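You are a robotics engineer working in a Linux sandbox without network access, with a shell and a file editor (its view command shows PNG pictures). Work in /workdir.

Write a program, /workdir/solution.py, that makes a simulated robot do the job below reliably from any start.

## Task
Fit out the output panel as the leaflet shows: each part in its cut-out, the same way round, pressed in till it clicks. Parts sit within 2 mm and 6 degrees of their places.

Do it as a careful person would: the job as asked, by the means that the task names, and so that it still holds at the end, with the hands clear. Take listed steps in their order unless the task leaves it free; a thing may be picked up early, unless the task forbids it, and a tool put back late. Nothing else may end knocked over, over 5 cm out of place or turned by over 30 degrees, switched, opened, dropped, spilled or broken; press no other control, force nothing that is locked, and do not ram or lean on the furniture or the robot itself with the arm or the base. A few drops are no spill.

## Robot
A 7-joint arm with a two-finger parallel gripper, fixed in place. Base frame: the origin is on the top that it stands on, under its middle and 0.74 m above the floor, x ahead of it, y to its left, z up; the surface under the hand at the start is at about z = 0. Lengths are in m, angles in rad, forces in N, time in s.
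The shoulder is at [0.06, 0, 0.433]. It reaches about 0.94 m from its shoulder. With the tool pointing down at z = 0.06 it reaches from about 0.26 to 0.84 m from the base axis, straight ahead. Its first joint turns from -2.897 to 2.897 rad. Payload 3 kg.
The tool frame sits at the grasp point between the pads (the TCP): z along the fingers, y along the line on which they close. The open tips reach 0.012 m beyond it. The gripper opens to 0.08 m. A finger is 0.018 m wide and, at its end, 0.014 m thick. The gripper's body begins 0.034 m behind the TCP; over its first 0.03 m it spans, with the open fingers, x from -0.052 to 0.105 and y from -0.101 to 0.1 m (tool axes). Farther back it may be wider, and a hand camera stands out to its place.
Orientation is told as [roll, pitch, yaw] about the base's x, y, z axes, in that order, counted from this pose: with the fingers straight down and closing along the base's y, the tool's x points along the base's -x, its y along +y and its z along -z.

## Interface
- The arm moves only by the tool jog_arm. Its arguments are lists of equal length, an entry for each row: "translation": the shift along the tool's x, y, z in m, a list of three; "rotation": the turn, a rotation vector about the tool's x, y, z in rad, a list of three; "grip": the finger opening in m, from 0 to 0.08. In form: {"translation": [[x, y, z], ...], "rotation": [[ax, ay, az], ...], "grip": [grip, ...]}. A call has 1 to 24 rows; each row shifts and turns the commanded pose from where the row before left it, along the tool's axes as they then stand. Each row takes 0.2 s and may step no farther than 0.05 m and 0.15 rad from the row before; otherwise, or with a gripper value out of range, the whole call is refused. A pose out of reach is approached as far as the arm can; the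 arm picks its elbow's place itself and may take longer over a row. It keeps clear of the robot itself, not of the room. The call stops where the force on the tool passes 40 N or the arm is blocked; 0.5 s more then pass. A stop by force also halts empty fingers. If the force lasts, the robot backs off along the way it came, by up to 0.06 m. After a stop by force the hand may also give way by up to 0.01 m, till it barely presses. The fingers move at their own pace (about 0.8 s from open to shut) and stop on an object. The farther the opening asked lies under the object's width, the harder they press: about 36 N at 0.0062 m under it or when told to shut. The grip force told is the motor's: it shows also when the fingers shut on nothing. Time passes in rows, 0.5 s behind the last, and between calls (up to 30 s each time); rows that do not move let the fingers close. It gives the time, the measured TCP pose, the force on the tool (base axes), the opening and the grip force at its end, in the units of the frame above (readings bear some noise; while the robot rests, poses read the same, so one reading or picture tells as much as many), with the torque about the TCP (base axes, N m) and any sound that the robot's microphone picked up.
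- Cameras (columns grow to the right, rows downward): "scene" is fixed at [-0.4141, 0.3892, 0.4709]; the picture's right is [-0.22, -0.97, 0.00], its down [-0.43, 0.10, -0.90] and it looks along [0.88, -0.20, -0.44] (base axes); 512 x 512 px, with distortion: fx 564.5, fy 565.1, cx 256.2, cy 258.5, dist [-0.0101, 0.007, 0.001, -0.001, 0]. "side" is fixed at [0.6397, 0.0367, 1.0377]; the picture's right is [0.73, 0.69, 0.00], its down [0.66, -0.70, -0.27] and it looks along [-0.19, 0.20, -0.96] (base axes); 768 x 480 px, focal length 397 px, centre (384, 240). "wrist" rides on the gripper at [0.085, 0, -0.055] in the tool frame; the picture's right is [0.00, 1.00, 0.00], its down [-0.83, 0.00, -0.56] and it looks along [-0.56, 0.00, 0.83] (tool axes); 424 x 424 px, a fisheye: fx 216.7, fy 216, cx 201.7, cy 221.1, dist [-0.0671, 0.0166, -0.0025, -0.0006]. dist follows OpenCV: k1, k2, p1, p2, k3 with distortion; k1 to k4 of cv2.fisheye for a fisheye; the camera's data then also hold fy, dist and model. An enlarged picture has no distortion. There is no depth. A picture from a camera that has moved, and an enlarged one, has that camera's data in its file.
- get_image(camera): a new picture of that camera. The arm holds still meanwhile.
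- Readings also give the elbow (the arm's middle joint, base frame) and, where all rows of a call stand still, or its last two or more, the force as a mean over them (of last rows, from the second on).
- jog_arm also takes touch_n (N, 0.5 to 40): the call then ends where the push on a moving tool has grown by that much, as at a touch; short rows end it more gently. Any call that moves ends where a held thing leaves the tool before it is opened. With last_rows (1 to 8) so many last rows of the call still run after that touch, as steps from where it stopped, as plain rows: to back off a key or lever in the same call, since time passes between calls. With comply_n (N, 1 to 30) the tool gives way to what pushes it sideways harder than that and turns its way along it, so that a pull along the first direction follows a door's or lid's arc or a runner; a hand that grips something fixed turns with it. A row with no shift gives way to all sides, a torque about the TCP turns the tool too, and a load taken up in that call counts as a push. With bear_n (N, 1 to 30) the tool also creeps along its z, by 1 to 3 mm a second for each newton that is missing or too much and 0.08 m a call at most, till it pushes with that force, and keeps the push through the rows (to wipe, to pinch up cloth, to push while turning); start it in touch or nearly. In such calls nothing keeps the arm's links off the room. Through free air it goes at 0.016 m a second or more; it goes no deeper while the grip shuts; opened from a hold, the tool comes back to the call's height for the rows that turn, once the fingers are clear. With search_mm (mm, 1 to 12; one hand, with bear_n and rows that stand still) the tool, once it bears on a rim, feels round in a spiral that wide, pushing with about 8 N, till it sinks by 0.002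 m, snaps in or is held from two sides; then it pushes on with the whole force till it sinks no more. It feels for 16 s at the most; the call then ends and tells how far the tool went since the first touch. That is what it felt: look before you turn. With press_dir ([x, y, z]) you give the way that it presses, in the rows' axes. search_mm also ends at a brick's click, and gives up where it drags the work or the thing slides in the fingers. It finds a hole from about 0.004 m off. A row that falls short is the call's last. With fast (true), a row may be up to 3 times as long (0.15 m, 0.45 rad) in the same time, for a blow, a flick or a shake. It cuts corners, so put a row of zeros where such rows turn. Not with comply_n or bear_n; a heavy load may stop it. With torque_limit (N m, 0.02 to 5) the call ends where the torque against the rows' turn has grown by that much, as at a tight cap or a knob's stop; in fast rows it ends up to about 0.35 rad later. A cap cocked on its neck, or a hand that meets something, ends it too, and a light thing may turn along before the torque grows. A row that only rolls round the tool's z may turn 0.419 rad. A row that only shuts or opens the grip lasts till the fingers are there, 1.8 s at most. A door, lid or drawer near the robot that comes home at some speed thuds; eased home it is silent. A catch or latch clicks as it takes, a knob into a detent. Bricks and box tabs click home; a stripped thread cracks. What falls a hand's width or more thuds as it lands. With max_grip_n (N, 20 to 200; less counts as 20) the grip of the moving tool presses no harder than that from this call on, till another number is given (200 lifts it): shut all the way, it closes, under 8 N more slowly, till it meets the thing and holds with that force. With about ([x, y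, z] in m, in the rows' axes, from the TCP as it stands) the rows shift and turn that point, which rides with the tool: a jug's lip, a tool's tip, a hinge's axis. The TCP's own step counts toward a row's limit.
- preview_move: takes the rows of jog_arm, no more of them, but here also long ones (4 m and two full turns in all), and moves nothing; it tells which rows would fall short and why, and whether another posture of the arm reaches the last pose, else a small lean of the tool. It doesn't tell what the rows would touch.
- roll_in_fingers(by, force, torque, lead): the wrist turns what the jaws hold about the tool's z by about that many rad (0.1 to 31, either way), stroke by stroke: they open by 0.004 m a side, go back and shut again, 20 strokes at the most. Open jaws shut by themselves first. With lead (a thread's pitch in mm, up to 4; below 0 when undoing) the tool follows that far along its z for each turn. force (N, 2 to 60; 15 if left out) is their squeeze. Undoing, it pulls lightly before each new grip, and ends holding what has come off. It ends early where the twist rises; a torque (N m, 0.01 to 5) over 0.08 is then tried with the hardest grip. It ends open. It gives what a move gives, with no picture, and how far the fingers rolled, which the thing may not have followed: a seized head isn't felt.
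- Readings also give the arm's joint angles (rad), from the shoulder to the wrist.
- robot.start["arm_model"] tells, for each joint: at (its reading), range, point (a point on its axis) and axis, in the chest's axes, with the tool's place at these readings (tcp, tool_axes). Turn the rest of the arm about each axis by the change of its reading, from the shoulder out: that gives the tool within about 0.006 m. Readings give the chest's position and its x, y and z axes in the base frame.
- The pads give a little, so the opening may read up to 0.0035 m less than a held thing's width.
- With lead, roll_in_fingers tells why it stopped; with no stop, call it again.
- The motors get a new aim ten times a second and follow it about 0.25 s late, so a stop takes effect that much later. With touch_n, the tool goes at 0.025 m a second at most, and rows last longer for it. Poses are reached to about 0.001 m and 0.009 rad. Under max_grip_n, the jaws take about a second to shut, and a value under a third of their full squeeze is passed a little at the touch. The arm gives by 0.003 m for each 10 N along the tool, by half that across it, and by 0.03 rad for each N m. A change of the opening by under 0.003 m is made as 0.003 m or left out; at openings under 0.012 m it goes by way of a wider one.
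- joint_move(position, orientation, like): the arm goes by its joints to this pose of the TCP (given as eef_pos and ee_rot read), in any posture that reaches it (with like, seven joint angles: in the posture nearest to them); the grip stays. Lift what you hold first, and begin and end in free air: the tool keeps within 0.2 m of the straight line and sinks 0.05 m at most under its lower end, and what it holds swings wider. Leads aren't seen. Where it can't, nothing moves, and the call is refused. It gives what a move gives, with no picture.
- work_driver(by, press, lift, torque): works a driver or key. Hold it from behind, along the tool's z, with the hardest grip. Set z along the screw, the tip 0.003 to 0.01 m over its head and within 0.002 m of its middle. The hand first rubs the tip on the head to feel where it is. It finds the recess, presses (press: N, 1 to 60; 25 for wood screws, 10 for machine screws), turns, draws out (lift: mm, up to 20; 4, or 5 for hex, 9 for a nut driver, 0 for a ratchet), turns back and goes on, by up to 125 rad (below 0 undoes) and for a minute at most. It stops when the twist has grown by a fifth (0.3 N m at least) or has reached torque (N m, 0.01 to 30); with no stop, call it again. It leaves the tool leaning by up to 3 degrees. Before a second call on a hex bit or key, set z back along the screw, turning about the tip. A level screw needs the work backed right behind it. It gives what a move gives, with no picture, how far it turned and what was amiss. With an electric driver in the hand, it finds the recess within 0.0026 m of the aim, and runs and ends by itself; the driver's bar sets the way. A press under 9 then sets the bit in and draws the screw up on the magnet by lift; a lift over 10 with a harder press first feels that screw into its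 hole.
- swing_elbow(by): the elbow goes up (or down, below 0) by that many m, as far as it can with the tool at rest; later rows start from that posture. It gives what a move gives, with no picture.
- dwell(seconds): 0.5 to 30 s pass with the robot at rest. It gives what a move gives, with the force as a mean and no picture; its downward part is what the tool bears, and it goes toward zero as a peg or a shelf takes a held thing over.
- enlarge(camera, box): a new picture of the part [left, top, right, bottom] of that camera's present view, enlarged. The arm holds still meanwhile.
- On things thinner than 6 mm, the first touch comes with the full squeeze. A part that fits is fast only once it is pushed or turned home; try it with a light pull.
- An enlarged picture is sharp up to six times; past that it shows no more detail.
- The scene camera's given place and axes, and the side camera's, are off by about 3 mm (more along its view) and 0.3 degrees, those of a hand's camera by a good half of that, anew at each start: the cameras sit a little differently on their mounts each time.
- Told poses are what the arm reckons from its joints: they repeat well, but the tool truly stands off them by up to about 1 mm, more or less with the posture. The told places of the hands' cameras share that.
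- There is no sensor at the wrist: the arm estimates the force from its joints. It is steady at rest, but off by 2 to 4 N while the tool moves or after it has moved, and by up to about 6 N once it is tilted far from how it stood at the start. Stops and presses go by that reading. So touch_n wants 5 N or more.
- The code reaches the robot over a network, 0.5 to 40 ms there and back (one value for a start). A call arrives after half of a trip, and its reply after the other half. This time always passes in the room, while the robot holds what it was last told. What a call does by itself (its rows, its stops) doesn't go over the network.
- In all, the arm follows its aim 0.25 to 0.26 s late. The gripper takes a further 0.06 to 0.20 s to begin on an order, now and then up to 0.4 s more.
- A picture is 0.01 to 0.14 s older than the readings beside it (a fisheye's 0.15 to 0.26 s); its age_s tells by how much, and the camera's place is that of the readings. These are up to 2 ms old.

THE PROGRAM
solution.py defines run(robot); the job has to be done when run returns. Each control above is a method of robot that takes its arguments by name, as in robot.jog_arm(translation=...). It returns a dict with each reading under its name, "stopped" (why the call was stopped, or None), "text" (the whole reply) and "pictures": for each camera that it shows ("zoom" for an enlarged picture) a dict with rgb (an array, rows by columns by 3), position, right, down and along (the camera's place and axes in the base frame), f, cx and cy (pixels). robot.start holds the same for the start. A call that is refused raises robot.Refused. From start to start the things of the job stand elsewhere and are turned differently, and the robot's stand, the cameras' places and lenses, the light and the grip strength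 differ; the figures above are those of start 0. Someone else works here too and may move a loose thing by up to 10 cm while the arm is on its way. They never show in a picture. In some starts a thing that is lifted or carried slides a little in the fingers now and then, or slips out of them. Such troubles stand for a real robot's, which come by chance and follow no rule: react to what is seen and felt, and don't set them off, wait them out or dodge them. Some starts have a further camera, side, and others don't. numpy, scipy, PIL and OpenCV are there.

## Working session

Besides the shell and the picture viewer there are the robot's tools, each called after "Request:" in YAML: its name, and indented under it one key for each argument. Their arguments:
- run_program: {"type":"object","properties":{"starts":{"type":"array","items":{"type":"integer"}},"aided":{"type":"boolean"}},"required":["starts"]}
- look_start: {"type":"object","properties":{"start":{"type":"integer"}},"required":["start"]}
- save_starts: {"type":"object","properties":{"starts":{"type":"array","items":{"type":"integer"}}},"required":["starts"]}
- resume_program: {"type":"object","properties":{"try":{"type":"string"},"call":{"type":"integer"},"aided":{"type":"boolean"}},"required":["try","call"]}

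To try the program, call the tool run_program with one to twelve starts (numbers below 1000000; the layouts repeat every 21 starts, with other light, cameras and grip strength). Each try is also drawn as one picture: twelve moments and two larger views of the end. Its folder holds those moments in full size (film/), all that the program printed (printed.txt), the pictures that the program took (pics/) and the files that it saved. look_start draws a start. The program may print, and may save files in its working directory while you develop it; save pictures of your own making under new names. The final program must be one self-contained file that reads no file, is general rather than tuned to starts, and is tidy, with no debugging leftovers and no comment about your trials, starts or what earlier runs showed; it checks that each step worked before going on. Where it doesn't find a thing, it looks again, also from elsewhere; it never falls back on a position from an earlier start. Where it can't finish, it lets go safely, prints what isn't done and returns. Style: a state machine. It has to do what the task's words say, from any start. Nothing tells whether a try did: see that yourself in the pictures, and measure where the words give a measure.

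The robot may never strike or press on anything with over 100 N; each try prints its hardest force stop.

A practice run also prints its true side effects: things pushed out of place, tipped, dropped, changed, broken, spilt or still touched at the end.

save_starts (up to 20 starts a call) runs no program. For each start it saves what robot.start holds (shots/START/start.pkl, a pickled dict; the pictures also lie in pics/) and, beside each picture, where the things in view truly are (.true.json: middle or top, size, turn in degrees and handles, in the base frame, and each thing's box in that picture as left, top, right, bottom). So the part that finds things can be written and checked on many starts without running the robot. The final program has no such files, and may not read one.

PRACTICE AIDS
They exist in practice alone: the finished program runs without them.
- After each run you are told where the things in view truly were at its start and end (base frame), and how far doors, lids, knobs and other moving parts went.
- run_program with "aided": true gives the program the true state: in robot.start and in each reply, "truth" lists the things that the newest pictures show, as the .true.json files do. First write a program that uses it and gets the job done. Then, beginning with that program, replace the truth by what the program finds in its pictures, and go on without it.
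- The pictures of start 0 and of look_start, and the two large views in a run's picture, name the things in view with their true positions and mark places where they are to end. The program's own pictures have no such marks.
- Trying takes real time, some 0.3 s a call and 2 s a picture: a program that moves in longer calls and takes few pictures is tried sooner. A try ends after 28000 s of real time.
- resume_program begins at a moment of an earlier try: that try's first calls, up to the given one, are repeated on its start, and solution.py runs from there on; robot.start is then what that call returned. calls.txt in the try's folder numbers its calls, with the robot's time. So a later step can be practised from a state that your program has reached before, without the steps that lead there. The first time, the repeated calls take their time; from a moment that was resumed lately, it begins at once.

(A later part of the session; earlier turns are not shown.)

```bash
cd /workdir; cat src/60_arm.py; cat dev/k8.py; cat dev/k4.py
```

```text
# ---------------------------------------------------------------------------------------------
# Moving the arm and taking pictures
# ---------------------------------------------------------------------------------------------

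TRAVEL_ROOM = 12 * MM
SEATING_FORCE = 15.0        # N, enough once a part has snapped in


def room_to_move(joints, bulk, obstacles):
    """For each posture, the least gap between the obstacles and the arm with `bulk` on its tool."""
    return np.minimum(clearance(bulk.at(tool_pose(joints)), obstacles), clearance(arm_boxes(joints), obstacles))


def joint_path(start, end):
    return np.linspace(start, end, int(length(end - start) / 0.02) + 2)


def routes(start, goal, bulk, obstacles):
    """Yields clear ways between two postures as lists of postures, the shortest first.

    Near an end that is tight itself a way may be as tight, and it may leave a box that the arm's
    own coarse boxes overlap at the outset.
    """
    obstacles = obstacles.only([clearance(arm_boxes(start[None]), obstacles.only([i]))[0] > 0
                                for i in range(len(obstacles.halves))])
    ends = np.array([start, goal])
    end_room = room_to_move(ends, bulk, obstacles)

    def is_clear(path):
        needed = (end_room - 2 * MM + 0.04 * length(path[:, None] - ends)).min(1)
        return room_to_move(path, bulk, obstacles) >= np.minimum(needed, TRAVEL_ROOM)

    near = np.repeat(ends, 3, 0)
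    lifted, cost = best_postures(raised(tool_pose(near), np.tile([0.04, 0.1, 0.2], 2)), near)
    tucked = [[heading, lean, 0, elbow, 0, wrist, end[6]]
              for heading in (*(ends[:, 0] + ends[:, 2]), -0.8, 0, 0.8) for end in ends
              for lean, elbow, wrist in ((0.1, 2.0, 1.0), (-0.2, 2.5, 0.85), (-0.6, 2.65, 1.1))]
    stops = np.vstack([lifted[np.isfinite(cost)], tucked])
    stops = np.vstack([ends, stops[is_clear(stops)]])
    costs = length(stops[:, None] - stops) + 0.3
    checked = set()
    for _ in range(150):
        before = dijkstra(costs, indices=1, return_predecessors=True)[1]
        if before[0] < 0:
            return
        way = [0]
        while way[-1] != 1:
            way.append(before[way[-1]])
        for leg in zip(way, way[1:]):
            if leg not in checked and not is_clear(joint_path(*stops[list(leg)])).all():
                break
            checked.add(leg)
        else:
            yield stops[way[1:]]
            leg = tuple(way[:2])
        costs[leg] = costs[leg[::-1]] = np.inf


def pieces(start, end):
    """Postures that cut a move by joints into parts in which the tool stays near a straight line."""
    path = tool_pose(np.linspace(start, end, 13))[:, :3, 3]
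    bulge = length(path - np.linspace(path[0], path[-1], 13)).max()
    sag = min(path[0, 2], path[-1, 2]) - path[:, 2].min()
    if bulge < 0.12 and sag < 0.03:
        return [end]
    return pieces(start, (start + end) / 2) + pieces((start + end) / 2, end)


class Arm:
    """The robot's controls in terms of poses.  `aim` is the pose last commanded."""

    def __init__(self, robot):
        self.robot = robot
        self.mount = np.eye(4)
        self.load = None
        self.snaps = 0
        self.read(robot.start)
        self.aim, self.grip = self.pose, FULL_OPENING
        self.lens = View(robot.start['pictures']['wrist'], self.mount, self.opening)

    def read(self, reply):
        self.reply = reply
        self.pose = make_pose(Rotation.from_euler('xyz', reply['ee_rot']).as_matrix() @ TOOL_DOWN, reply['eef_pos'])
        self.joints = np.array(reply['joint angles'])
        self.opening = reply['opening']
        self.force = np.array(reply['wrist_force'])
        self.snaps += any(sound in str(reply.get('heard')) for sound in ('snap', 'click'))

    @property
    def bulk(self):
        """The hand and what it holds, in the tool's frame."""
        return Boxes.join([HAND_BOXES, finger_boxes(self.opening)] + ([self.load] if self.load else []))

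    def line(self, goal, step=0.02, **options):
        """Moves the tool along a straight line; tells whether it got to the end."""
        distance, angle = pose_gap(self.aim, goal)
        count = int(max(1, np.ceil(distance / step), np.ceil(angle / 0.1)))
        twist = turn_vector(self.aim[:3, :3].T @ goal[:3, :3]) / count
        stride = (goal[:3, 3] - self.aim[:3, 3]) / count
        shifts = (stride @ (self.aim[:3, :3] @ turn(np.outer(np.arange(count), twist)))).tolist()
        for first in range(0, count, 24):
            rows = shifts[first:first + 24]
            self.read(self.robot.jog_arm(translation=rows, rotation=[twist.tolist()] * len(rows),
                                         grip=[self.grip] * len(rows), **options))
            if self.reply['stopped'] or 'out of reach' in self.reply['text']:
                self.aim = self.pose
                return False
        self.aim = goal
        return True

    def set_grip(self, opening, **options):
        self.grip = float(np.clip(opening, 0, FULL_OPENING))
        self.read(self.robot.jog_arm(translation=[[0, 0, 0]], rotation=[[0, 0, 0]], grip=[self.grip], **options))

    def feel_for_hole(self):
        """Bears down lightly and feels round till what the hand holds sinks in."""
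        self.read(self.robot.jog_arm(translation=[[0, 0, 0]] * 2, rotation=[[0, 0, 0]] * 2, grip=[self.grip] * 2,
                                     bear_n=10, search_mm=4, press_dir=(-self.pose[2, :3]).tolist()))
        self.aim = self.pose

    def push_down(self, lowest, force, wobble=0.0):
        """Goes down in small steps till the tool is at the lowest height or bears with the force.

        The arm bends aside under load, which would jam a part, so the aim goes with any side force.
        """
        spot, snaps, depth, aside = self.aim, self.snaps, 1.5 * MM, np.zeros(3)
        going = self.line(raised(spot, -depth))
        idle = self.force
        for step in range(40):
            load, left = self.force - idle, self.pose[2, 3] - lowest
            enough = min(force, 37 - idle[2], SEATING_FORCE if self.snaps > snaps else np.inf)
            if not going or left < 0.5 * MM or load[2] > enough:
                return
            touching = length(load) > 4
            aside += touching * 0.15 * MM * load + 0.3 * (spot - self.pose)[:3, 3]
            aside = np.clip(aside * (1 - Z), -4 * MM, 4 * MM)
            depth += min(1.1 * MM if touching else 2 * MM, left)
            going = self.line(shift(aside + touching * wobble * about_z(2.4 * step) @ X - depth * Z) @ spot)

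    def ease_off(self):
        """Takes the load off the tool where it stands."""
        if pose_gap(self.aim, self.pose)[0] > 1 * MM:
            self.line(make_pose(self.aim[:3, :3], self.pose[:3, 3]))

    def settle(self):
        self.read(self.robot.dwell(seconds=0.5))

    def swing(self, joints):
        """Moves by joints, in halves where the robot finds no way at once; tells whether it got there."""
        ahead = pieces(self.joints, joints)
        while ahead:
            goal = tool_pose(ahead[0])
            angles = Rotation.from_matrix(goal[:3, :3] @ TOOL_DOWN).as_euler('xyz')
            try:
                self.read(self.robot.joint_move(position=goal[:3, 3].tolist(), orientation=angles.tolist(),
                                                like=ahead[0].tolist()))
            except self.robot.Refused:
                if length(ahead[0] - self.joints) < 0.3 or len(ahead) > 12:
                    return False
                ahead.insert(0, (self.joints + ahead[0]) / 2)
                continue
            self.aim = self.pose if self.reply['stopped'] else goal
            if self.reply['stopped']:
                return False
            ahead.pop(0)
        return True

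    def travel(self, joints, obstacles):
        """Goes to a posture round the obstacles; tells whether the arm got there."""
        for attempt in range(3):
            way = next(islice(routes(self.joints, joints, self.bulk, obstacles), attempt, None), None)
            if way is None:
                return False
            if all(self.swing(posture) for posture in way):
                return True
            if self.reply['stopped']:
                return False
        return False

    def overview(self):
        """The whole picture of the hand's camera."""
        self.settle()
        return View(self.robot.get_image(camera='wrist')['pictures']['wrist'], self.mount, self.opening)

    def close_up(self, point, radius):
        """An enlarged picture of a ball round a point."""
        self.lens.pose = self.pose @ CAMERA_IN_TOOL @ self.mount
        ball = carry(invert(self.lens.pose), point + radius * sphere_points(60))
        plane = np.clip(ball[:, :2] / np.maximum(ball[:, 2:], 1e-3), -1.7, 1.7)
        frame = grid(*np.linspace(plane.min(0), plane.max(0), 7).T, [1.0])
        u, v = self.lens.project(carry(self.lens.pose, frame)).T.reshape(2, 7, 7) + 0.5
        low, high = np.array([u[0].max(), v[:, 0].max()]), np.array([u[-1].min(), v[:, -1].min()])
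        half = np.maximum((high - low) / 2, 16)
        middle = np.clip((low + high) / 2, half, self.lens.size - half)
        box = [int(round(edge)) for edge in (*(middle - half), *(middle + half))]
        return View(self.robot.enlarge(camera='wrist', box=box)['pictures']['zoom'], self.mount, self.opening)

    def look_round(self, bench, spots, radius, distance, slants):
        """Close-ups of the spots from as many places as there are slants, well apart."""
        spots = np.array(spots)
        target = spots.mean(0)
        azimuth, slant, far = grid(np.arange(0, 360, 15) * DEG, np.array([5, 20, 35, 48, 60]) * DEG, [1, 1.3, 1.7]).T
        level = about_z(azimuth) @ TOOL_DOWN
        sight = (level @ about_y(-slant))[:, :, 2]
        eyes = target - (distance * far)[:, None] * sight
        over_fingers = max(0, (length(spots - target).max() + radius) / distance - 0.3)
        axes = level @ about_y(CAMERA_SLANT - slant - 0.8 * over_fingers) @ CAMERA_IN_TOOL[:3, :3]
        joints, cost = best_postures(make_pose(axes, eyes) @ invert(CAMERA_IN_TOOL))
        obstacles = bench.obstacles()
        cost = 0.25 * cost + 0.8 * (far - 1)
        cost[room_to_move(joints, self.bulk, obstacles) < 1.5 * TRAVEL_ROOM] = np.inf
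        ring = (0.7 if len(spots) > 1 else 0.25) * radius * np.array([X, Y, -X, -Y, 0 * Z])
        in_sight = bench.in_sight(eyes, (spots[:, None] + ring).reshape(-1, 3))
        wanted, apart = np.ones(in_sight.shape[1]), np.full(len(cost), 55 * DEG)
        views, slants = [], list(slants)
        for _ in range(len(slants) + 4):
            total = (cost + 0.05 * length(joints - self.joints) + 0.7 * np.abs(slant - slants[0] * DEG)
                     - 1.3 * apart - 2.5 * in_sight @ wanted / wanted.sum())
            best = total.argmin()
            if not np.isfinite(total[best]):
                break
            cost[best] = np.inf
            if self.travel(joints[best], obstacles):
                self.settle()
                views += [self.close_up(spot, radius) for spot in spots]
                apart = np.minimum(apart, angle_between(sight, sight[best]))
                wanted[in_sight[best]] *= 0.4
                slants.pop(0)
                if not slants:
                    break
        return views
from k4 import *
import mc
def sim(b,p,sl):
    out=[]
    for k in range(4):
        t=time.time(); d=plan_drag(p,b,np.random.default_rng(k)); t=time.time()-t
        if not d: return out+['NODRAG']
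        st,pull=d; out.append(f'tilt{angle_between(st.tool[:3,2],-Z)/DEG:.0f} pull{(pull@b.pallet[:3,:3]/MM)[:2].round()} c{st.cost:.1f} {t:.0f}s'); p.pose=shift(pull)@p.pose
        if plan_transfer(p,b): return out+['OK']
    return out+['NEVER']
if sys.argv[1]=='hard':
    for s in (127,138): print(s,sim(*hard(s)))
else:
    C=pickle.load(open('mc.pkl','rb'))
    for i in [14,32,36,50,51,62,66,67,72,139,140,169,171,207,213,217,227,257,276,327,342,343,354,367,371,380,389,446,448,456,472,479,492,506,512,515,532,540,550,553,579,584,590,593,595][int(sys.argv[1])::2]:
        s,k,p=C[i]; b,part=mc.scene(s,k); part.pose=p
        print(i,s,part.kind.name.split()[-1],f't{part.tilt/DEG:.0f}',(carry(invert(b.pallet),part.centre)/MM).round()[:2],f'{length(part.centre-SHOULDER):.3f}',*sim(b,part,SLOTS[k]),flush=True)
from lib import *
def hard(s):
    H=pickle.load(open('/workdir/dev/hard.pkl','rb'))[s]; b=Bench(H['pallet']); b.leaflet=H['leaflet']; b.white=H['white']
    b.fitted={sl:Part(sl.kind,b.pallet@sl.seat) for sl in SLOTS[:H['nf']]}; p=Part(BYNAME[H['kind']],H['pose'],True); b.loose=[p]; return b,p,SLOTS[H['nf']]
if __name__=='__main__':
    b,p,sl=hard(138); print(plan_move(p,sl,b))
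    g=any_grasps(p.kind); T=p.pose@g.poses; k=(T[:,2,2]<0)&(abs(T[:,2,1])<.8); T=T[k]; g=g[k]; ob=b.obstacles([p])
    for name,B in (('fingers',finger_boxes(g.spans,2*MM)),('hand',HAND_BOXES)):
        c=clearance(B.at(T),ob); print(name,np.sort(c)[::-1][:10]/MM,(c>0).sum())
```

```bash
cd /workdir; cat src/00_head.py src/10_geometry.py src/20_things.py src/30_kinematics.py src/50_bench.py
```

```text
"""Fits out the output panel: finds the spilled parts, stands each one up, sets it into its
cut-out in the leaflet's order and presses it home.

Lengths are in m unless a name or a table says mm.  Poses are 4 x 4 matrices.
"""
from dataclasses import dataclass
from functools import cache, cached_property
from itertools import islice, product

import cv2
import numpy as np
from scipy.ndimage import gaussian_filter, maximum_filter
from scipy.sparse.csgraph import dijkstra
from scipy.spatial.transform import Rotation

MM = 1e-3
DEG = np.pi / 180
X, Y, Z = np.eye(3)
# ---------------------------------------------------------------------------------------------
# Poses
# ---------------------------------------------------------------------------------------------

def turn(vector):
    """Rotation matrix (or matrices) of a rotation vector."""
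    vector = np.array(vector, float)
    return Rotation.from_rotvec(vector.reshape(-1, 3)).as_matrix().reshape(vector.shape + (3,))


def turn_vector(matrix):
    return Rotation.from_matrix(matrix).as_rotvec()


def about_y(angle):
    c, s, one, zero = np.cos(angle), np.sin(angle), np.ones_like(angle), np.zeros_like(angle)
    return np.stack([c, zero, s, zero, one, zero, -s, zero, c], -1).reshape(np.shape(angle) + (3, 3))


def about_z(angle):
    c, s, one, zero = np.cos(angle), np.sin(angle), np.ones_like(angle), np.zeros_like(angle)
    return np.stack([c, -s, zero, s, c, zero, zero, zero, one], -1).reshape(np.shape(angle) + (3, 3))


def make_pose(rotation=np.eye(3), position=(0, 0, 0)):
    rotation, position = np.asarray(rotation, float), np.asarray(position, float)
    pose = np.zeros(np.broadcast_shapes(rotation.shape[:-2], position.shape[:-1]) + (4, 4))
    pose[..., :3, :3], pose[..., :3, 3], pose[..., 3, 3] = rotation, position, 1
    return pose


def shift(position):
    return make_pose(position=position)


def raised(pose, height):
    return shift(np.multiply.outer(height, Z)) @ pose


def invert(pose):
    back = np.swapaxes(pose[..., :3, :3], -1, -2)
    return make_pose(back, -(back @ pose[..., :3, 3:])[..., 0])


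def carry(pose, points):
    """Points given in the frame of a pose, expressed in the frame that the pose is given in."""
    points = np.asarray(points, float)
    if pose.ndim == 2:
        return points @ pose[:3, :3].T + pose[:3, 3]
    offset = pose[..., :3, 3] if points.ndim == 1 else pose[..., None, :3, 3]
    return points @ np.swapaxes(pose[..., :3, :3], -1, -2) + offset


def nudge(pose, step, pivot):
    """The pose shifted by step[:3] and turned by step[3:] about a point, in the outer frame."""
    rotation = turn(step[..., 3:])
    return make_pose(rotation, pivot + step[..., :3] - (rotation @ pivot[..., None])[..., 0]) @ pose


def length(vector):
    return np.linalg.norm(vector, axis=-1)


def unit(vector):
    vector = np.asarray(vector, float)
    return vector / np.maximum(length(vector), 1e-12)[..., None]


def angle_between(a, b):
    return np.arccos(np.clip(np.sum(unit(a) * unit(b), -1), -1, 1))


def pose_gap(a, b):
    """Distance and angle between two poses."""
    return length(a[:3, 3] - b[:3, 3]), length(turn_vector(a[:3, :3].T @ b[:3, :3]))


def sphere_points(count):
    index = np.arange(count) + 0.5
    height, azimuth = 1 - 2 * index / count, index * np.pi * (1 + 5 ** 0.5)
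    radius = np.sqrt(1 - height ** 2)
    return np.c_[radius * np.cos(azimuth), radius * np.sin(azimuth), height]


def grid(*axes):
    """Every combination of the values on the axes, one to a row."""
    return np.stack(np.meshgrid(*axes, indexing='ij'), -1).reshape(-1, len(axes))
# ---------------------------------------------------------------------------------------------
# The parts and the bench.  A part's frame lies in the middle of its foot with z through its face;
# fitted, it has the pallet's axes: x from the outlets to the switch, y towards the leaflet.
# ---------------------------------------------------------------------------------------------

BLACK, WHITE, RED, BLUE, GREEN, METAL, DISPLAY, TABLE, PALLET, TRAY, PANEL, HOLE, UNKNOWN = range(13)
PART_MATERIALS = 7
CHAMFER, CHAMFER_HEIGHT = 1.5, 3.0      # mm, at the foot of every part
PANEL_TOP = 48.0                        # mm


class Kind:
    """A type of part: a black body under a flange, both round or both square.  Measures in mm.

    `turns` is the number of ways in which it fits its cut-out; where it matters which, `cue` is
    the material of the marks that tell.  Where a control stands on the flange, `ledge` is how far
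    the fingertips may reach in from its rim to press the part home.
    """

    def __init__(self, name, body, neck, flange, face, material, tops=(), marks=(),
                 turns=1, cue=None, ledge=np.inf):
        self.name, self.body, self.neck, self.flange, self.face = name, body, neck, flange, face
        self.turns, self.cue, self.ledge = turns, cue, ledge
        self.round = len(body) == 1
        trunk = Block(BLACK, outline(body, 0, CHAMFER), outline(body, CHAMFER_HEIGHT), outline(body, neck))
        collar = Block(material, outline(flange, neck, 0.5), outline(flange, neck + 0.5),
                       outline(flange, face - 0.5), outline(flange, face, 0.5))
        self.shape = Shape([trunk, collar, *tops], marks)
        self.boxes = Boxes.around(self.shape.blocks)
        self.height = self.shape.corners[:, 2].max() / MM


OUTLET = Kind('mains outlet', (40, 40), 24, (46, 46), 28, WHITE, turns=4, cue=BLACK,
              marks=[(BLACK, rectangle(3, 9, 28, 0, 9)),
                     (BLACK, circle(5.8, 28, -10, -7, 12)), (BLACK, circle(5.8, 28, 10, -7, 12))])
METER = Kind('volt meter', (45, 26), 22.5, (50, 31), 25.7, BLACK, turns=2, cue=WHITE,
             marks=[(DISPLAY, rectangle(42, 20, 25.7)),
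                    (WHITE, polygon([(14.5, -6.9), (16.1, -6.9), (13.3, 1.3), (11.6, 1.3)], 25.7)),     # the letter V
                    (WHITE, polygon([(14.7, -6.9), (16.3, -6.9), (19.2, 1.3), (17.5, 1.3)], 25.7))])
MODULE = Kind('charging module', (31, 17), 26, (36, 22), 29.3, BLUE, turns=2,
              marks=[(METAL, rectangle(13.7, 6.4, 29.3, x)) for x in (-7.5, 7.5)])
ROCKER = Kind('rocker switch', (22, 28), 24, (26, 32), 27, BLACK, turns=2, cue=WHITE, ledge=2.3,
              tops=[Block(RED, rectangle(18, 12, 27, 0, -6), rectangle(18, 12, (33, 33, 29, 29), 0, -6)),
                    Block(RED, rectangle(18, 12, 27, 0, 6), rectangle(18, 12, 29, 0, 6))],
              marks=[(WHITE, rectangle(1.6, 6, 29, 0, 6.6))])
LAMP = Kind('pilot lamp', (13,), 24, (17,), 27, GREEN,
            tops=[Block(GREEN, circle(13.3, 27), circle(13.25, 30.3), circle(11, 33.2), circle(6, 34))])
BREAKER = Kind('reset breaker', (16,), 28, (22,), 32, METAL, ledge=4.0,
               tops=[Block(BLACK, circle(9.5, 32), circle(9.5, 38.3), circle(8.1, 39))])
KINDS = [OUTLET, METER, MODULE, ROCKER, LAMP, BREAKER]


@dataclass(frozen=True)
class Slot:
    """A cut-out, its place on the pallet in mm and the kind of part that belongs in it."""
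    kind: Kind
    x: float
    y: float

    def rim(self, grown=0.0):
        return outline(self.kind.body, PANEL_TOP, -0.25 - grown, self.x, self.y)

    @property
    def seat(self):
        """The pose of the fitted part on the pallet."""
        return shift(np.array([self.x, self.y, PANEL_TOP - self.kind.neck]) * MM)


SLOTS = [Slot(OUTLET, -90, -2), Slot(OUTLET, -32, -2), Slot(METER, 36, 22), Slot(MODULE, 36, -26),
         Slot(ROCKER, 98, 20), Slot(LAMP, 109, -27), Slot(BREAKER, 80, -27)]    # the leaflet's order

POCKETS = [rectangle(42, 42, 22, -250, 45), rectangle(42, 42, 22, -250, -45), rectangle(47, 28, 22, 225, 55),
           rectangle(33, 19, 22, 225, -5), rectangle(18, 18, 22, 225, -60), rectangle(24, 30, 22, 290, 55),
           rectangle(15, 15, 22, 292, -45)]
TABLE_TOP = box_block(TABLE, (-680, 680), (-390, 390), (-200, 0))
PALLET_BLOCKS = [box_block(PALLET, (-340, 340), (-120, 120), (0, 14)),
                 box_block(TRAY, (-290, -210), (-85, 85), (14, 22)),
                 box_block(TRAY, (190, 322), (-90, 90), (14, 22)),
                 box_block(TRAY, (-140, 140), (-66, 66), (14, 45))]
SHEET = box_block(PANEL, (-128, 128), (-54, 54), (44, PANEL_TOP))
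FIXTURE = Shape([TABLE_TOP, *PALLET_BLOCKS, SHEET],
                marks=[(PALLET, ring) for ring in POCKETS] + [(HOLE, slot.rim(1)) for slot in SLOTS],
                edges=[block.edges for block in (*PALLET_BLOCKS, SHEET)], spacing=6 * MM)
PANEL_EDGES = Shape([SHEET], spacing=1.5 * MM,
                    edges=[Edges.printed(SHEET.corners[4:]), *(Edges.opening(slot.rim(), 2 * MM) for slot in SLOTS)])
SHEET_SCREEN = Shape([SHEET], spacing=1.0)
FIXTURE_BOXES = Boxes.join([Boxes.around([*PALLET_BLOCKS, SHEET]),
                            Boxes.of(((-1500, 1500), (-1500, 1500), (-200, 0)),     # table
                                     ((-1500, 1500), (380, 600), (0, 1500)),        # wall behind
                                     ((660, 900), (-1500, 1500), (0, 1500)))])      # wall beside

# The leaflet's frame lies in the middle of its lower edge; the board leans back over its foot.
LEAFLET_LEAN = make_pose(turn(60 * DEG * X), 5 * MM * Z)
LEAFLET_FACE = carry(LEAFLET_LEAN, rectangle(420, 300, 0, 0, 150))
LEAFLET = Shape([Block(UNKNOWN, rectangle(420, 192, 0, 0, 96), LEAFLET_FACE)],
                edges=[Edges.printed(LEAFLET_FACE + 0.3 * MM * Z)], spacing=6 * MM)
LEAFLET_BOXES = Boxes.join([Boxes.of(((-213, 213), (-5, 304), (-10, 3))).at(LEAFLET_LEAN),
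                            Boxes.of(((-213, 213), (0, 196), (0, 5)))])


def ground_map(holes=()):
    """Heights of the table, the pallet and what is fixed to it, on a 1 mm raster."""
    heights = np.zeros((800, 1400), np.float32)
    for ring in (*(block.corners[4:] for block in (*PALLET_BLOCKS, SHEET)), *(p - 8 * MM * Z for p in POCKETS), *holes):
        corners = np.round(ring[:, :2] / MM + (700, 400)).astype(np.int32)
        cv2.fillConvexPoly(heights, corners, float(ring[0, 2]))
    return heights


GROUND = ground_map()
LOW_GROUND = cv2.erode(ground_map([slot.rim() - 30 * MM * Z for slot in SLOTS]), np.ones((5, 5)))


def ground_height(points, heights=GROUND):
    """Height of the ground under points in the pallet's frame."""
    return heights[np.clip(points[..., 1] / MM + 400.5, 0, 799).astype(int),
                   np.clip(points[..., 0] / MM + 700.5, 0, 1399).astype(int)]
# ---------------------------------------------------------------------------------------------
# The arm's kinematics and bulk
# ---------------------------------------------------------------------------------------------

SHOULDER = np.array([0.06, 0, 0.433])
UPPER_ARM = np.array([0.0825, 0, 0.316])
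FOREARM = np.array([-0.0825, 0, 0.384])
WRIST_TO_TOOL = np.array([-0.088, 0, 0.207])
JOINT_RANGE = np.array([[-2.862, 2.862], [-1.727, 1.727], [-2.862, 2.862], [0.105, 3.036],
                        [-2.862, 2.862], [-0.575, 3.124], [-3.647, 2.076]])
TOOL_DOWN = np.diag([-1.0, 1, -1])
CAMERA_SLANT = 0.5975
CAMERA_IN_TOOL = make_pose(about_y(-CAMERA_SLANT) @ about_z(np.pi / 2), [0.0847, -0.0007, -0.0549])
FULL_OPENING = 0.08
FINGERTIP = 0.012

HAND_BOXES = Boxes.join([
    Boxes.of(((-20, 20), (-104, 104), (-104, -34)),       # body
             ((-53, -20), (-17, 17), (-94, -43)),         # box at the back
             ((-46, 46), (-46, 46), (-156, -98)),         # flange
             ((-27, 27), (-112, 112), (-146, -98)),       # grip and cable
             ((20, 90), (-6, 6), (-104, -72))),           # camera stalk
    Boxes.of(((-14, 14), (-14, 14), (-27, 1))).at(CAMERA_IN_TOOL)])
HOUSING_BOXES = Boxes.of(((-132, -44), (-46, 46), (-82, 51)), ((-60, 48), (-56, 56), (-50, 50)))
FOREARM_BOXES = Boxes.of(((-50, 50), (20, 130), (-170, 52)), ((-58, 58), (-58, 110), (-400, -170)),
                         ((20, 145), (-115, 115), (-445, -325)))
PEDESTAL_BOXES = Boxes.join([Boxes.of(((-113, 113), (-47, 47), (0, 70))).at(make_pose(about_z(degrees * DEG)))
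                             for degrees in (0, 45, 90, 135)])
POST_BOX = Boxes.of(((-186, -134), (144, 196), (125, 1200)))
STAND_BOXES = Boxes.join([
    PEDESTAL_BOXES, POST_BOX,
    Boxes.of(((-200, 150), (-130, 220), (69, 100)),       # plate
             ((-100, 133), (-90, 90), (100, 240)),        # foot of the arm
             ((100, 160), (-60, 60), (120, 240)),         # room that it keeps in front
             ((-10, 130), (-70, 70), (240, 360)),         # first link
             ((-45, 165), (-105, 105), (360, 500)),       # shoulder
             ((-205, -115), (125, 215), (100, 125)))])    # foot of the post


def finger_boxes(opening, travel=0.0):
    """Both fingers in the tool's frame, with the room they sweep as each opens by `travel` more."""
    t = travel / MM
    parts = [((-6.5, 6.5), (0, t + 14), (0, 12)), ((-9, 9), (0, t + 14), (-7, 9.5)),
             ((-9.5, 9.5), (5, t + 21), (-16, -7)), ((-10.5, 10.5), (10, t + 26), (-34, -16))]
    finger = Boxes.of(*parts).at(shift(np.multiply.outer(opening, Y / 2)))
    return Boxes.join([finger, finger.at(make_pose(about_z(np.pi)))])


def link_poses(joints):
    """Poses of the forearm (at the wrist), the wrist housing and the tool."""
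    q = np.moveaxis(np.asarray(joints, float), -1, 0)
    upper = about_z(q[0]) @ about_y(q[1]) @ about_z(q[2])
    lower = upper @ about_y(q[3])
    wrist = SHOULDER + upper @ UPPER_ARM + lower @ FOREARM
    forearm = lower @ about_z(q[4])
    housing = forearm @ about_y(q[5])
    tool = make_pose(housing @ about_z(q[6]), wrist + housing @ WRIST_TO_TOOL)
    return make_pose(forearm, wrist), make_pose(housing, wrist), tool


def tool_pose(joints):
    return link_poses(joints)[2]


def arm_boxes(joints):
    forearm, housing, _ = link_poses(joints)
    return Boxes.join([FOREARM_BOXES.at(forearm), HOUSING_BOXES.at(housing)])


def postures(tools, margin=0.1, spare=3 * MM):
    """All postures (n x m x 7) for n tool poses, over a sweep of the last joint; NaN where none.

    The joints keep `margin` from their stops, and the arm stays `spare` short of full stretch.
    """
    rotation, position = tools[:, None, :3, :3], tools[:, None, :3, 3]
    to_shoulder = ((SHOULDER - position)[..., None, :] @ rotation)[..., 0, :]
    sweep = np.r_[np.arange(-12, 13) * 0.1, np.arange(1.4, 4.95, 0.2)]
    q7 = -np.arctan2(to_shoulder[..., 1], to_shoulder[..., 0]) + sweep
    q7 = (q7 - JOINT_RANGE[6].mean() + np.pi) % (2 * np.pi) - np.pi + JOINT_RANGE[6].mean()
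    housing = rotation @ about_z(-q7)
    back = ((SHOULDER - position)[..., None, :] @ housing)[..., 0, :] + WRIST_TO_TOOL
    a, b = length(UPPER_ARM), length(FOREARM)
    span = np.where(length(back) < a + b - spare, length(back), np.nan)
    with np.errstate(invalid='ignore'):
        q4 = np.arccos((span ** 2 - a * a - b * b) / (2 * a * b)) + angle_between(UPPER_ARM, FOREARM)
        seen = -about_y(-q4) @ UPPER_ARM - FOREARM
        lean = np.arcsin(-back[..., 1] / seen[..., 0])
    found = []
    for q5 in (lean, np.where(lean > 0, np.pi, -np.pi) - lean):
        q6 = np.arctan2(np.cos(q5) * seen[..., 0], seen[..., 2]) - np.arctan2(back[..., 0], back[..., 2])
        q6 = (q6 + np.pi / 2) % (2 * np.pi) - np.pi / 2
        upper = housing @ about_y(-q6) @ about_z(-q5) @ about_y(-q4)
        sign = np.where(upper[..., 2, 0] > 0, -1.0, 1.0)
        q1 = np.arctan2(sign * upper[..., 1, 2], sign * upper[..., 0, 2])
        q2 = sign * np.arccos(np.clip(upper[..., 2, 2], -1, 1))
        q3 = np.arctan2(sign * upper[..., 2, 1], -sign * upper[..., 2, 0])
        found.append(np.stack([q1, q2, q3, q4, q5, q6, q7], -1))
    found = np.concatenate(found, 1)
    inside = ((found > JOINT_RANGE[:, 0] + margin) & (found < JOINT_RANGE[:, 1] - margin)).all(-1)
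    return np.where(inside[..., None], found, np.nan)


def awkwardness(joints):
    """How far a posture is from elbow up with every joint well inside its range."""
    room = np.minimum(joints - JOINT_RANGE[:, 0], JOINT_RANGE[:, 1] - joints)
    return (0.6 * joints[..., 2] ** 2 + 0.15 * joints[..., 4] ** 2
            + 3 * np.sum(np.maximum(0.4 - room, 0) ** 2, -1))


def best_postures(tools, near=None):
    """For each tool pose the easiest posture, or that closest to `near`, and its cost (or inf)."""
    options = postures(tools)
    cost = awkwardness(options)
    if near is not None:
        cost = cost + 4 * np.sum((options - np.reshape(near, (-1, 1, 7))) ** 2, -1)
    cost = np.nan_to_num(cost, nan=np.inf)
    best = cost.argmin(1)
    rows = np.arange(len(tools))
    return np.nan_to_num(options[rows, best]), cost[rows, best]
# ---------------------------------------------------------------------------------------------
# What is known of the bench
# ---------------------------------------------------------------------------------------------

STAND = STAND_BOXES.grown(3 * MM).as_screen()
LEAFLET_ZONE = Boxes.of(((-450, 450), (130, 400), (0, 280)))


@dataclass(eq=False)
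class Part:
    kind: Kind
    pose: np.ndarray
    facing_known: bool = False

    @property
    def centre(self):
        return carry(self.pose, self.kind.shape.middle)

    @property
    def tilt(self):
        return angle_between(self.pose[:3, 2], Z)

    @property
    def boxes(self):
        return self.kind.boxes.at(self.pose)


class Bench:
    """The places of the pallet, the leaflet and the parts, as last seen.

    `white` is the panel's colour in the pictures; `tried` holds the tool poses tried for this cut-out.
    """

    def __init__(self, pallet):
        self.pallet = pallet
        self.leaflet = None
        self.white = None
        self.loose = []
        self.fitted = {}
        self.tried = []

    def point(self, x, y, z):
        """A point given in mm on the pallet."""
        return carry(self.pallet, np.array([x, y, z]) * MM)

    @property
    def panel_halves(self):
        return [self.point(x, 0, PANEL_TOP) for x in (-60, 70)]

    def parts(self, without=()):
        return [part for part in (*self.loose, *self.fitted.values()) if part not in without]

    def needed(self, kind):
        """How many parts of a kind are still to be fitted."""
        return sum(slot.kind is kind and slot not in self.fitted for slot in SLOTS)

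    def missing(self, kind):
        """How many of those have not been found."""
        return self.needed(kind) - sum(part.kind is kind for part in self.loose)

    def has_room(self, part):
        """Whether a part could lie where it seems to, clear of the middles of the others."""
        return all(length(part.centre - other.centre) > 12 * MM for other in self.parts())

    def add(self, part, keep=()):
        """Notes a loose part; if there is one too many of its kind, the nearest older one has moved."""
        if not self.missing(part.kind):
            self.loose.remove(min((other for other in self.loose if other.kind is part.kind and other not in keep),
                                  key=lambda other: length(other.centre - part.centre)))
        self.loose.append(part)

    def scenery(self, without=()):
        """Everything that shows in pictures, as shapes with their poses."""
        fixed = [(FIXTURE, self.pallet), (STAND, np.eye(4))]
        if self.leaflet is not None:
            fixed.append((LEAFLET, self.leaflet))
        return fixed + [(part.kind.shape, part.pose) for part in self.parts(without)]

    def obstacles(self, without=()):
        leaflet = LEAFLET_ZONE.at(self.pallet) if self.leaflet is None else LEAFLET_BOXES.at(self.leaflet)
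        return Boxes.join([FIXTURE_BOXES.at(self.pallet), STAND_BOXES, leaflet]
                          + [part.boxes for part in self.parts(without)])

    def staleness(self, tools):
        """For each tool pose, a cost for how often much the same has been tried; inf if too often."""
        tried = np.reshape(self.tried, (-1, 1, 4, 4))
        alike = ((length((tools - tried)[..., :3, 3]) < 8 * MM) & (length((tools - tried)[..., :3, 1]) < 0.3)
                 & (length((tools - tried)[..., :3, 2]) < 0.3))
        return np.array([0, 4, 8, np.inf])[np.minimum(alike.sum(0), 3)]

    def in_sight(self, eyes, points):
        """Which points (columns) the fixed things leave in sight of which eyes (rows)."""
        origins, ends = np.repeat(eyes, len(points), 0), np.tile(points, (len(eyes), 1))
        clear = np.ones(len(ends), bool)
        for shape, pose in self.scenery(without=self.parts()):
            back = invert(pose)
            depth = shape.cast(carry(back, origins), unit(ends - origins) @ back[:3, :3].T)[0]
            clear &= depth > length(ends - origins) - 8 * MM
        return clear.reshape(len(eyes), -1)
```

```bash
cd /workdir; cat src/15_shapes.py; cat dev/stub.py dev/live.py dev/ed.py
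```

```text
# ---------------------------------------------------------------------------------------------
# Shapes for seeing, boxes for keeping clear
# ---------------------------------------------------------------------------------------------

def polygon(corners, z):
    """A ring of corners in m from counter-clockwise ones in mm; z may hold one height per corner."""
    return np.c_[corners, np.broadcast_to(z, len(corners))] * MM


def rectangle(width, depth, z, x=0.0, y=0.0):
    return polygon(np.array([[-1, -1], [1, -1], [1, 1], [-1, 1]]) * [width / 2, depth / 2] + [x, y], z)


def circle(diameter, z, x=0.0, y=0.0, sides=24):
    a = np.arange(sides) * 2 * np.pi / sides
    return polygon(np.c_[x + diameter / 2 * np.cos(a), y + diameter / 2 * np.sin(a)], z)


def outline(size, z, inset=0.0, x=0.0, y=0.0):
    """A circle for a size of one number, a rectangle for one of two."""
    return (circle if len(size) == 1 else rectangle)(*(s - 2 * inset for s in size), z, x, y)


def ring_normal(ring):
    return unit(np.cross(ring[1] - ring[0], ring[2] - ring[1]))


@dataclass
class Edges:
    """Straight edges with the normals of the two faces that meet in each.

    An edge shows as an outline where just one face is turned to the camera; a crease also shows
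    where both are.
    """
    start: np.ndarray
    end: np.ndarray
    face_a: np.ndarray
    face_b: np.ndarray
    crease: np.ndarray

    @staticmethod
    def join(items):
        return Edges(*(np.concatenate([getattr(e, name) for e in items])
                       for name in ('start', 'end', 'face_a', 'face_b', 'crease')))

    @staticmethod
    def loop(ring, face_a, face_b, crease):
        return Edges(ring, np.roll(ring, -1, 0), np.broadcast_to(face_a, ring.shape),
                     np.broadcast_to(face_b, ring.shape), np.full(len(ring), crease))

    @staticmethod
    def printed(ring):
        """The border of a flat mark on a face."""
        return Edges.loop(ring, ring_normal(ring), ring_normal(ring), True)

    @staticmethod
    def opening(ring, depth):
        """The upper and lower rim of a cut-out in a level sheet."""
        wall = unit(np.cross(Z, np.roll(ring, -1, 0) - ring))
        return Edges.join([Edges.loop(ring, Z, wall, False),
                           Edges.loop(ring - depth * Z, -Z, wall, False)])


class Block:
    """A convex solid through a stack of rings, all of one material."""

    def __init__(self, material, *rings):
        self.material = material
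        rings = np.array(rings)
        self.corners = rings.reshape(-1, 3)
        low, high = rings[:-1], rings[1:]
        sides = unit(np.cross(np.roll(high, -1, 1) - low, high - np.roll(low, -1, 1)))
        bottom, top = -ring_normal(rings[0]), ring_normal(rings[-1])
        self.normals = np.vstack([bottom, sides.reshape(-1, 3), top])
        self.offsets = (self.normals @ self.corners.T).max(1)
        bands = [bottom, *sides, top]
        edges = [Edges.loop(ring, bands[i], bands[i + 1], False) for i, ring in enumerate(rings)]
        edges += [Edges(a, b, side, np.roll(side, 1, 0), np.zeros(len(a), bool))
                  for a, b, side in zip(low, high, sides)]
        self.edges = Edges.join(edges)
        self.edges.crease = angle_between(self.edges.face_a, self.edges.face_b) > 58 * DEG

    def cast(self, origin, directions, inset=0.0):
        """Ray parameter at which rays enter the block (inf for a miss), and the face entered."""
        slope = self.normals @ directions.T
        slope[np.abs(slope) < 1e-12] = 1e-12
        t = (self.offsets - inset - origin @ self.normals.T).reshape(-1, len(self.offsets)).T / slope
        entering = np.where(slope < 0, t, -np.inf)
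        enter, leave = entering.max(0), np.where(slope > 0, t, np.inf).min(0)
        return np.where((enter < leave) & (leave > 0), enter, np.inf), entering.argmax(0)


def box_block(material, x, y, z):
    """A block from its ranges along the three axes, in mm."""
    size, middle = (x[1] - x[0], y[1] - y[0]), ((x[0] + x[1]) / 2, (y[0] + y[1]) / 2)
    return Block(material, rectangle(*size, z[0], *middle), rectangle(*size, z[1], *middle))


class Shape:
    """Blocks with flat marks on them: what a thing looks like, in its own frame."""

    def __init__(self, blocks, marks=(), edges=None, spacing=1.2 * MM):
        self.blocks, self.marks = blocks, marks
        self.corners = np.vstack([b.corners for b in blocks])
        self.middle = (self.corners.min(0) + self.corners.max(0)) / 2
        self.radius = length(self.corners - self.middle).max()
        if edges is None:
            edges = [b.edges for b in blocks] + [Edges.printed(ring) for _, ring in marks]
        self.edges = Edges.join(edges)
        spans = self.edges.end - self.edges.start
        counts = np.round(length(spans) / spacing).astype(int)
        self.sample_edge = np.repeat(np.arange(len(counts)), counts)
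        share = np.concatenate([(np.arange(n) + 0.5) / max(n, 1) for n in counts])
        self.samples = self.edges.start[self.sample_edge] + spans[self.sample_edge] * share[:, None]
        self.tangents = unit(spans[self.sample_edge])

    def cast(self, origin, directions):
        """Distance to the first hit along unit rays, the material there and the normal there."""
        depth = np.full(len(directions), np.inf)
        material = np.full(len(directions), UNKNOWN)
        normal = np.zeros((len(directions), 3))
        near = np.flatnonzero(length(np.cross(self.middle - origin, directions)) < self.radius)
        origins = origin if origin.ndim == 1 else origin[near]
        for block in self.blocks:
            t, face = block.cast(origins, directions[near])
            nearer = t < depth[near]
            hit = near[nearer]
            depth[hit], material[hit], normal[hit] = t[nearer], block.material, block.normals[face[nearer]]
        points = origin + directions * np.minimum(depth, 10)[:, None]
        for mark, ring in self.marks:
            up = ring_normal(ring)
            level = np.flatnonzero(np.abs((points - ring[0]) @ up) < 0.5 * MM)
            inward = np.cross(up, np.roll(ring, -1, 0) - ring)
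            material[level[(points[level] @ inward.T > np.sum(ring * inward, 1)).all(1)]] = mark
        return depth, material, normal

    def hides(self, eye, points, slack=0.3 * MM):
        """Which points the shape hides from an eye, all in the shape's frame."""
        rays, distance = unit(points - eye), length(points - eye)
        hidden = np.zeros(len(points), bool)
        near = np.flatnonzero(length(np.cross(self.middle - eye, rays)) < self.radius)
        for block in self.blocks if len(near) else ():
            hidden[near] |= block.cast(eye, rays[near], 0.05 * MM)[0] < distance[near] - slack
        return hidden

    def visible_samples(self, eye):
        """Indices of the edge samples that an eye sees, in the shape's frame."""
        sight = unit(eye - self.samples)
        facing_a = np.sum(self.edges.face_a[self.sample_edge] * sight, 1)
        facing_b = np.sum(self.edges.face_b[self.sample_edge] * sight, 1)
        border = (facing_a > 0) != (facing_b > 0)
        crease = self.edges.crease[self.sample_edge] & (np.minimum(facing_a, facing_b) > 0.15)
        index = np.flatnonzero((border | crease) & (np.abs(np.sum(self.tangents * sight, 1)) < 0.95))
        return index[~self.hides(eye, self.samples[index])]


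@dataclass
class Boxes:
    """Oriented boxes: poses (... x k x 4 x 4) and half sizes (k x 3)."""
    poses: np.ndarray
    halves: np.ndarray

    @staticmethod
    def of(*ranges):
        """Boxes along the axes, each from its three ranges in mm."""
        ranges = np.array(ranges, float) * MM
        return Boxes(shift(ranges.mean(2)), np.abs(ranges[..., 1] - ranges[..., 0]) / 2)

    @staticmethod
    def around(blocks):
        return Boxes.of(*(np.c_[b.corners.min(0), b.corners.max(0)] / MM for b in blocks))

    @staticmethod
    def join(items):
        return Boxes(np.concatenate([b.poses for b in items], -3), np.vstack([b.halves for b in items]))

    def at(self, pose):
        return Boxes(pose[..., None, :, :] @ self.poses, self.halves)

    def only(self, which):
        return Boxes(self.poses[..., which, :, :], self.halves[which])

    def grown(self, by):
        return Boxes(self.poses, self.halves + by)

    def as_screen(self):
        """The boxes as a shape that only blocks the view."""
        rings = [(carry(pose, rectangle(2 * x, 2 * y, -z)), carry(pose, rectangle(2 * x, 2 * y, z)))
                 for pose, (x, y, z) in zip(self.poses, self.halves / MM)]
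        return Shape([Block(UNKNOWN, *pair) for pair in rings], spacing=10.0)


def clearance(movers, fixed, cap=0.02):
    """For each of n sets of moving boxes, its least gap to the fixed ones (up to `cap`)."""
    back = invert(fixed.poses)
    middles = np.einsum('fij,nkj->nkfi', back[:, :3], movers.poses[..., :, 3], optimize=True)
    outside = length(np.maximum(np.abs(middles) - fixed.halves, 0))
    n, k, f = np.nonzero(outside < length(movers.halves)[:, None] + cap)
    axes, offset = back[f, :3, :3] @ movers.poses[n, k, :3, :3], middles[n, k, f]
    a, b, size = fixed.halves[f], movers.halves[k], np.abs(axes)
    gap = np.full(len(n), -np.inf)
    for apart in (np.abs(offset) - a - np.einsum('pij,pj->pi', size, b),
                  np.abs(np.einsum('pij,pi->pj', axes, offset)) - b - np.einsum('pij,pi->pj', size, a)):
        gap = np.maximum(gap, length(np.maximum(apart, 0)) + np.minimum(apart.max(1), 0))
    near = np.flatnonzero(gap < cap)
    axes, size, offset, a, b = axes[near], size[near], offset[near], a[near], b[near]
    for i, j, k in ((0, 1, 2), (1, 2, 0), (2, 0, 1)):
        reach = (a[:, j, None] * size[:, k] + a[:, k, None] * size[:, j]
                 + np.roll(b, -1, 1) * np.roll(size[:, i], -2, 1)
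                 + np.roll(b, -2, 1) * np.roll(size[:, i], -1, 1))
        apart = np.abs(offset[:, k, None] * axes[:, j] - offset[:, j, None] * axes[:, k]) - reach
        norm = np.sqrt(np.maximum(1 - axes[:, i] ** 2, 0))
        gap[near] = np.maximum(gap[near], np.where(norm > 0.02, apart / np.maximum(norm, 0.02), -1).max(1))
    least = np.full(len(movers.poses), cap)
    np.minimum.at(least, n, gap)
    return least
import sys; sys.path.insert(0,'/workdir/dev')
import live
def run(robot): live.go(robot,keep=('find_in_hand','still_there','sits_right','panel','plan','interpret'))
"""Runs the job from src with logging."""
import lib, pickle, traceback, copy
from lib import *
from rec import Rec
def raw(x):
    if isinstance(x,View): d=dict(x.__dict__); d['_tones']={}; d.pop('hand',None); return ('view',d)
    if isinstance(x,Part): return ('part',x.kind.name,x.pose.copy())
    if isinstance(x,Bench): return dict(pallet=x.pallet,leaflet=x.leaflet,white=x.white,loose=[raw(p) for p in x.loose],fitted=[(SLOTS.index(s),p.pose) for s,p in x.fitted.items()])
    if isinstance(x,dict): return {k:raw(v) for k,v in x.items()}
    if isinstance(x,(list,tuple)): return [raw(v) for v in x]
    return x
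def go(robot,keep=('find_in_hand','still_there','sits_right','panel'),stop_after=None):
    R=Rec(robot); job=lib.Job(R); out=open('rec.pkl','wb'); cur=['']; trail=[]
    def dump(tag,**kw):
        if tag in keep: pickle.dump(dict(tag=tag,n=R.n,state=cur[0],bench=raw(job.bench),**raw(kw)),out); out.flush()
    def pp(p):
        c=carry(invert(job.bench.pallet),p.centre)/MM; return f'{p.kind.name.split()[-1]}({c[0]:.1f},{c[1]:.1f},{c[2]:.1f} t{p.tilt/DEG:.0f}{"" if p.facing_known else "?"})'
    def delta(a,b,frame): # b relative to a in frame axes: mm, deg
        return np.r_[(b[:3,3]-a[:3,3])@frame/MM, turn_vector(b[:3,:3]@a[:3,:3].T)@frame/DEG].round(2)
    fe=lib.fit_edges
    def fit_edges(views,shape,pose,reaches,screens=(),free=(1,)*6,axes=np.eye(3)):
        p,s=fe(views,shape,pose,reaches,screens,free,axes)
        if cur[0] not in('search','inspect'):
            M=shift(shape.middle) if shape.radius<0.1 else shift([job.slot.x*MM,job.slot.y*MM,.048]) if job.slot and job.bench and shape is PANEL_EDGES else np.eye(4)
            R.log(f'     fit {"panel" if shape.radius>.1 else "part"} n={len(views)} free={"".join(str(int(f)) for f in free)} d={delta(pose@M,p@M,views[-1].tool[:3,:3])} sup={s:.2f}')
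            if shape is PANEL_EDGES: dump('panel',views=views,pose=pose,got=p)
        return p,s
    lib.fit_edges=fit_edges
    it=lib.interpret
    def interpret(views,bench,middle,reach,rng):
        dump('interpret',views=views,middle=middle,reach=reach); t=time.time()
        f,left=it(views,bench,middle,reach,rng); R.log('     found',len(views),'views',[pp(p) for p in f],'left',[(carry(invert(bench.pallet),x)/MM).round() for x in left],f'{time.time()-t:.1f}s'); return f,left
    lib.interpret=interpret
    fh=lib.find_in_hand
    def find_in_hand(view,part,likely,bench):
        c=cur[0]; cur[0]='search'; p,s=fh(view,part,likely,bench); cur[0]=c; dump('find_in_hand',view=view,kind=part.kind.name,expected=part.pose,got=p,likely=likely)
        d=delta(part.pose@shift(part.kind.shape.middle),p@shift(part.kind.shape.middle),view.tool[:3,:3]); R.log(f'     fit phand {d} sup={s:.2f}')
        if max(abs(d[:3]))>2 or max(abs(d[3:]))>6: trail.append(f'slid({d[0]:.0f},{d[2]:.0f},{length(d[3:]):.0f}|{s:.1f})')
        return p,s
    lib.find_in_hand=find_in_hand
    st=job.still_there
    def still_there(views):
        before=job.part.pose; dump('still_there',views=views,part=job.part)
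        area,shown=skin_of(job.part.kind,400).agreement(before,[Evidence(views[-1],job.bench,[job.part])])
        r=st(views); R.log(f'     still_there {r} {area:.0f}/{shown:.0f}'); return r
    job.still_there=still_there
    sr=job.sits_right
    def sits_right(slot,views):
        r=sr(slot,views); dump('sits_right',views=views,slot=SLOTS.index(slot)); R.log('     sits_right',slot.kind.name,r); return r
    job.sits_right=sits_right
    ln=job.arm.line
    def line(goal,*a,**k):
        r=ln(goal,*a,**k); R.log(f'        line ok={r} err={delta(goal,job.arm.pose,np.eye(3))}'); return r
    job.arm.line=line
    def wrap(name):
        f=getattr(job,name)
        def g():
            cur[0]=name; R.log(f'== {name} real={time.time()-R.t0:.0f} #{R.n}',pp(job.part) if job.part else '')
            if name=='plan': dump('plan',part=job.part)
            if name=='reach':
                m=job.move; G=m.grasp.poses[0]; T=m.pick.tool; Q=m.placing.station.tool
                txt=('F' if m.placing.slot else 'T')+f'{job.part.tilt/DEG:.0f}'
                trail.append(job.part.kind.name.split()[-1][:3]+txt)
                R.log(f'     move {txt} w={m.grasp.widths[0]/MM:.0f} open={m.pick.opening/MM:.0f} at={(G[:3,3]/MM).round()} tw={pose_gap(job.part.pose@G,T)[1]/DEG:.0f} tilt {angle_between(T[:3,2],-Z)/DEG:.0f}->{angle_between(Q[:3,2],-Z)/DEG:.0f} lean {angle_between(m.placing.goal[:3,2],Z)/DEG:.0f} to {(carry(invert(job.bench.pallet),m.placing.goal[:3,3])/MM).round()} cost {m.pick.cost:.1f}+{m.placing.station.cost:.1f} lane={unit((m.pick.mouth-T)[:3,3]).round(1)}')
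            if name in('withdraw','back_off','let_go'): trail.append(name.upper())
            if stop_after and name=='choose' and len(job.bench.fitted)>=stop_after: return None
            try: return f()
            except Exception: R.log(traceback.format_exc()); trail.append('EXC'); raise
        g.__name__=name; setattr(job,name,g)
    for name in STATES: wrap(name)
    lo=job.lose
    def lose(p): trail.append('LOSE@'+cur[0]); R.log('     LOSE'); return lo(p)
    job.lose=lose
    try: job.run()
    except Exception: R.log(traceback.format_exc()); print(traceback.format_exc()[-600:])
    R.log('TRAIL',' '.join(trail),f'real={time.time()-R.t0:.0f} calls={R.n} fitted={len(job.bench.fitted) if job.bench else 0}')
    print(' '.join(trail),f'real={time.time()-R.t0:.0f}')
import re
_src=open('/workdir/src/80_job.py').read()
STATES=[n for n in re.findall(r'(?<!@property)\n    def (\w+)\(self\):',_src) if n not in('run','report','count_pick','glance','measure_hold','put_down_here')]
def sub(f,a,b):
    f='/workdir/src/'+f; s=open(f).read(); assert s.count(a)==1,(f,s.count(a),a); open(f,'w').write(s.replace(a,b))
def between(f,a,b,new):
    f='/workdir/src/'+f; s=open(f).read(); assert s.count(a)==1,(f,s.count(a),a); i=s.index(a); j=s.index(b,i+len(a)) if b else len(s); open(f,'w').write(s[:i]+new+s[j:])
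```

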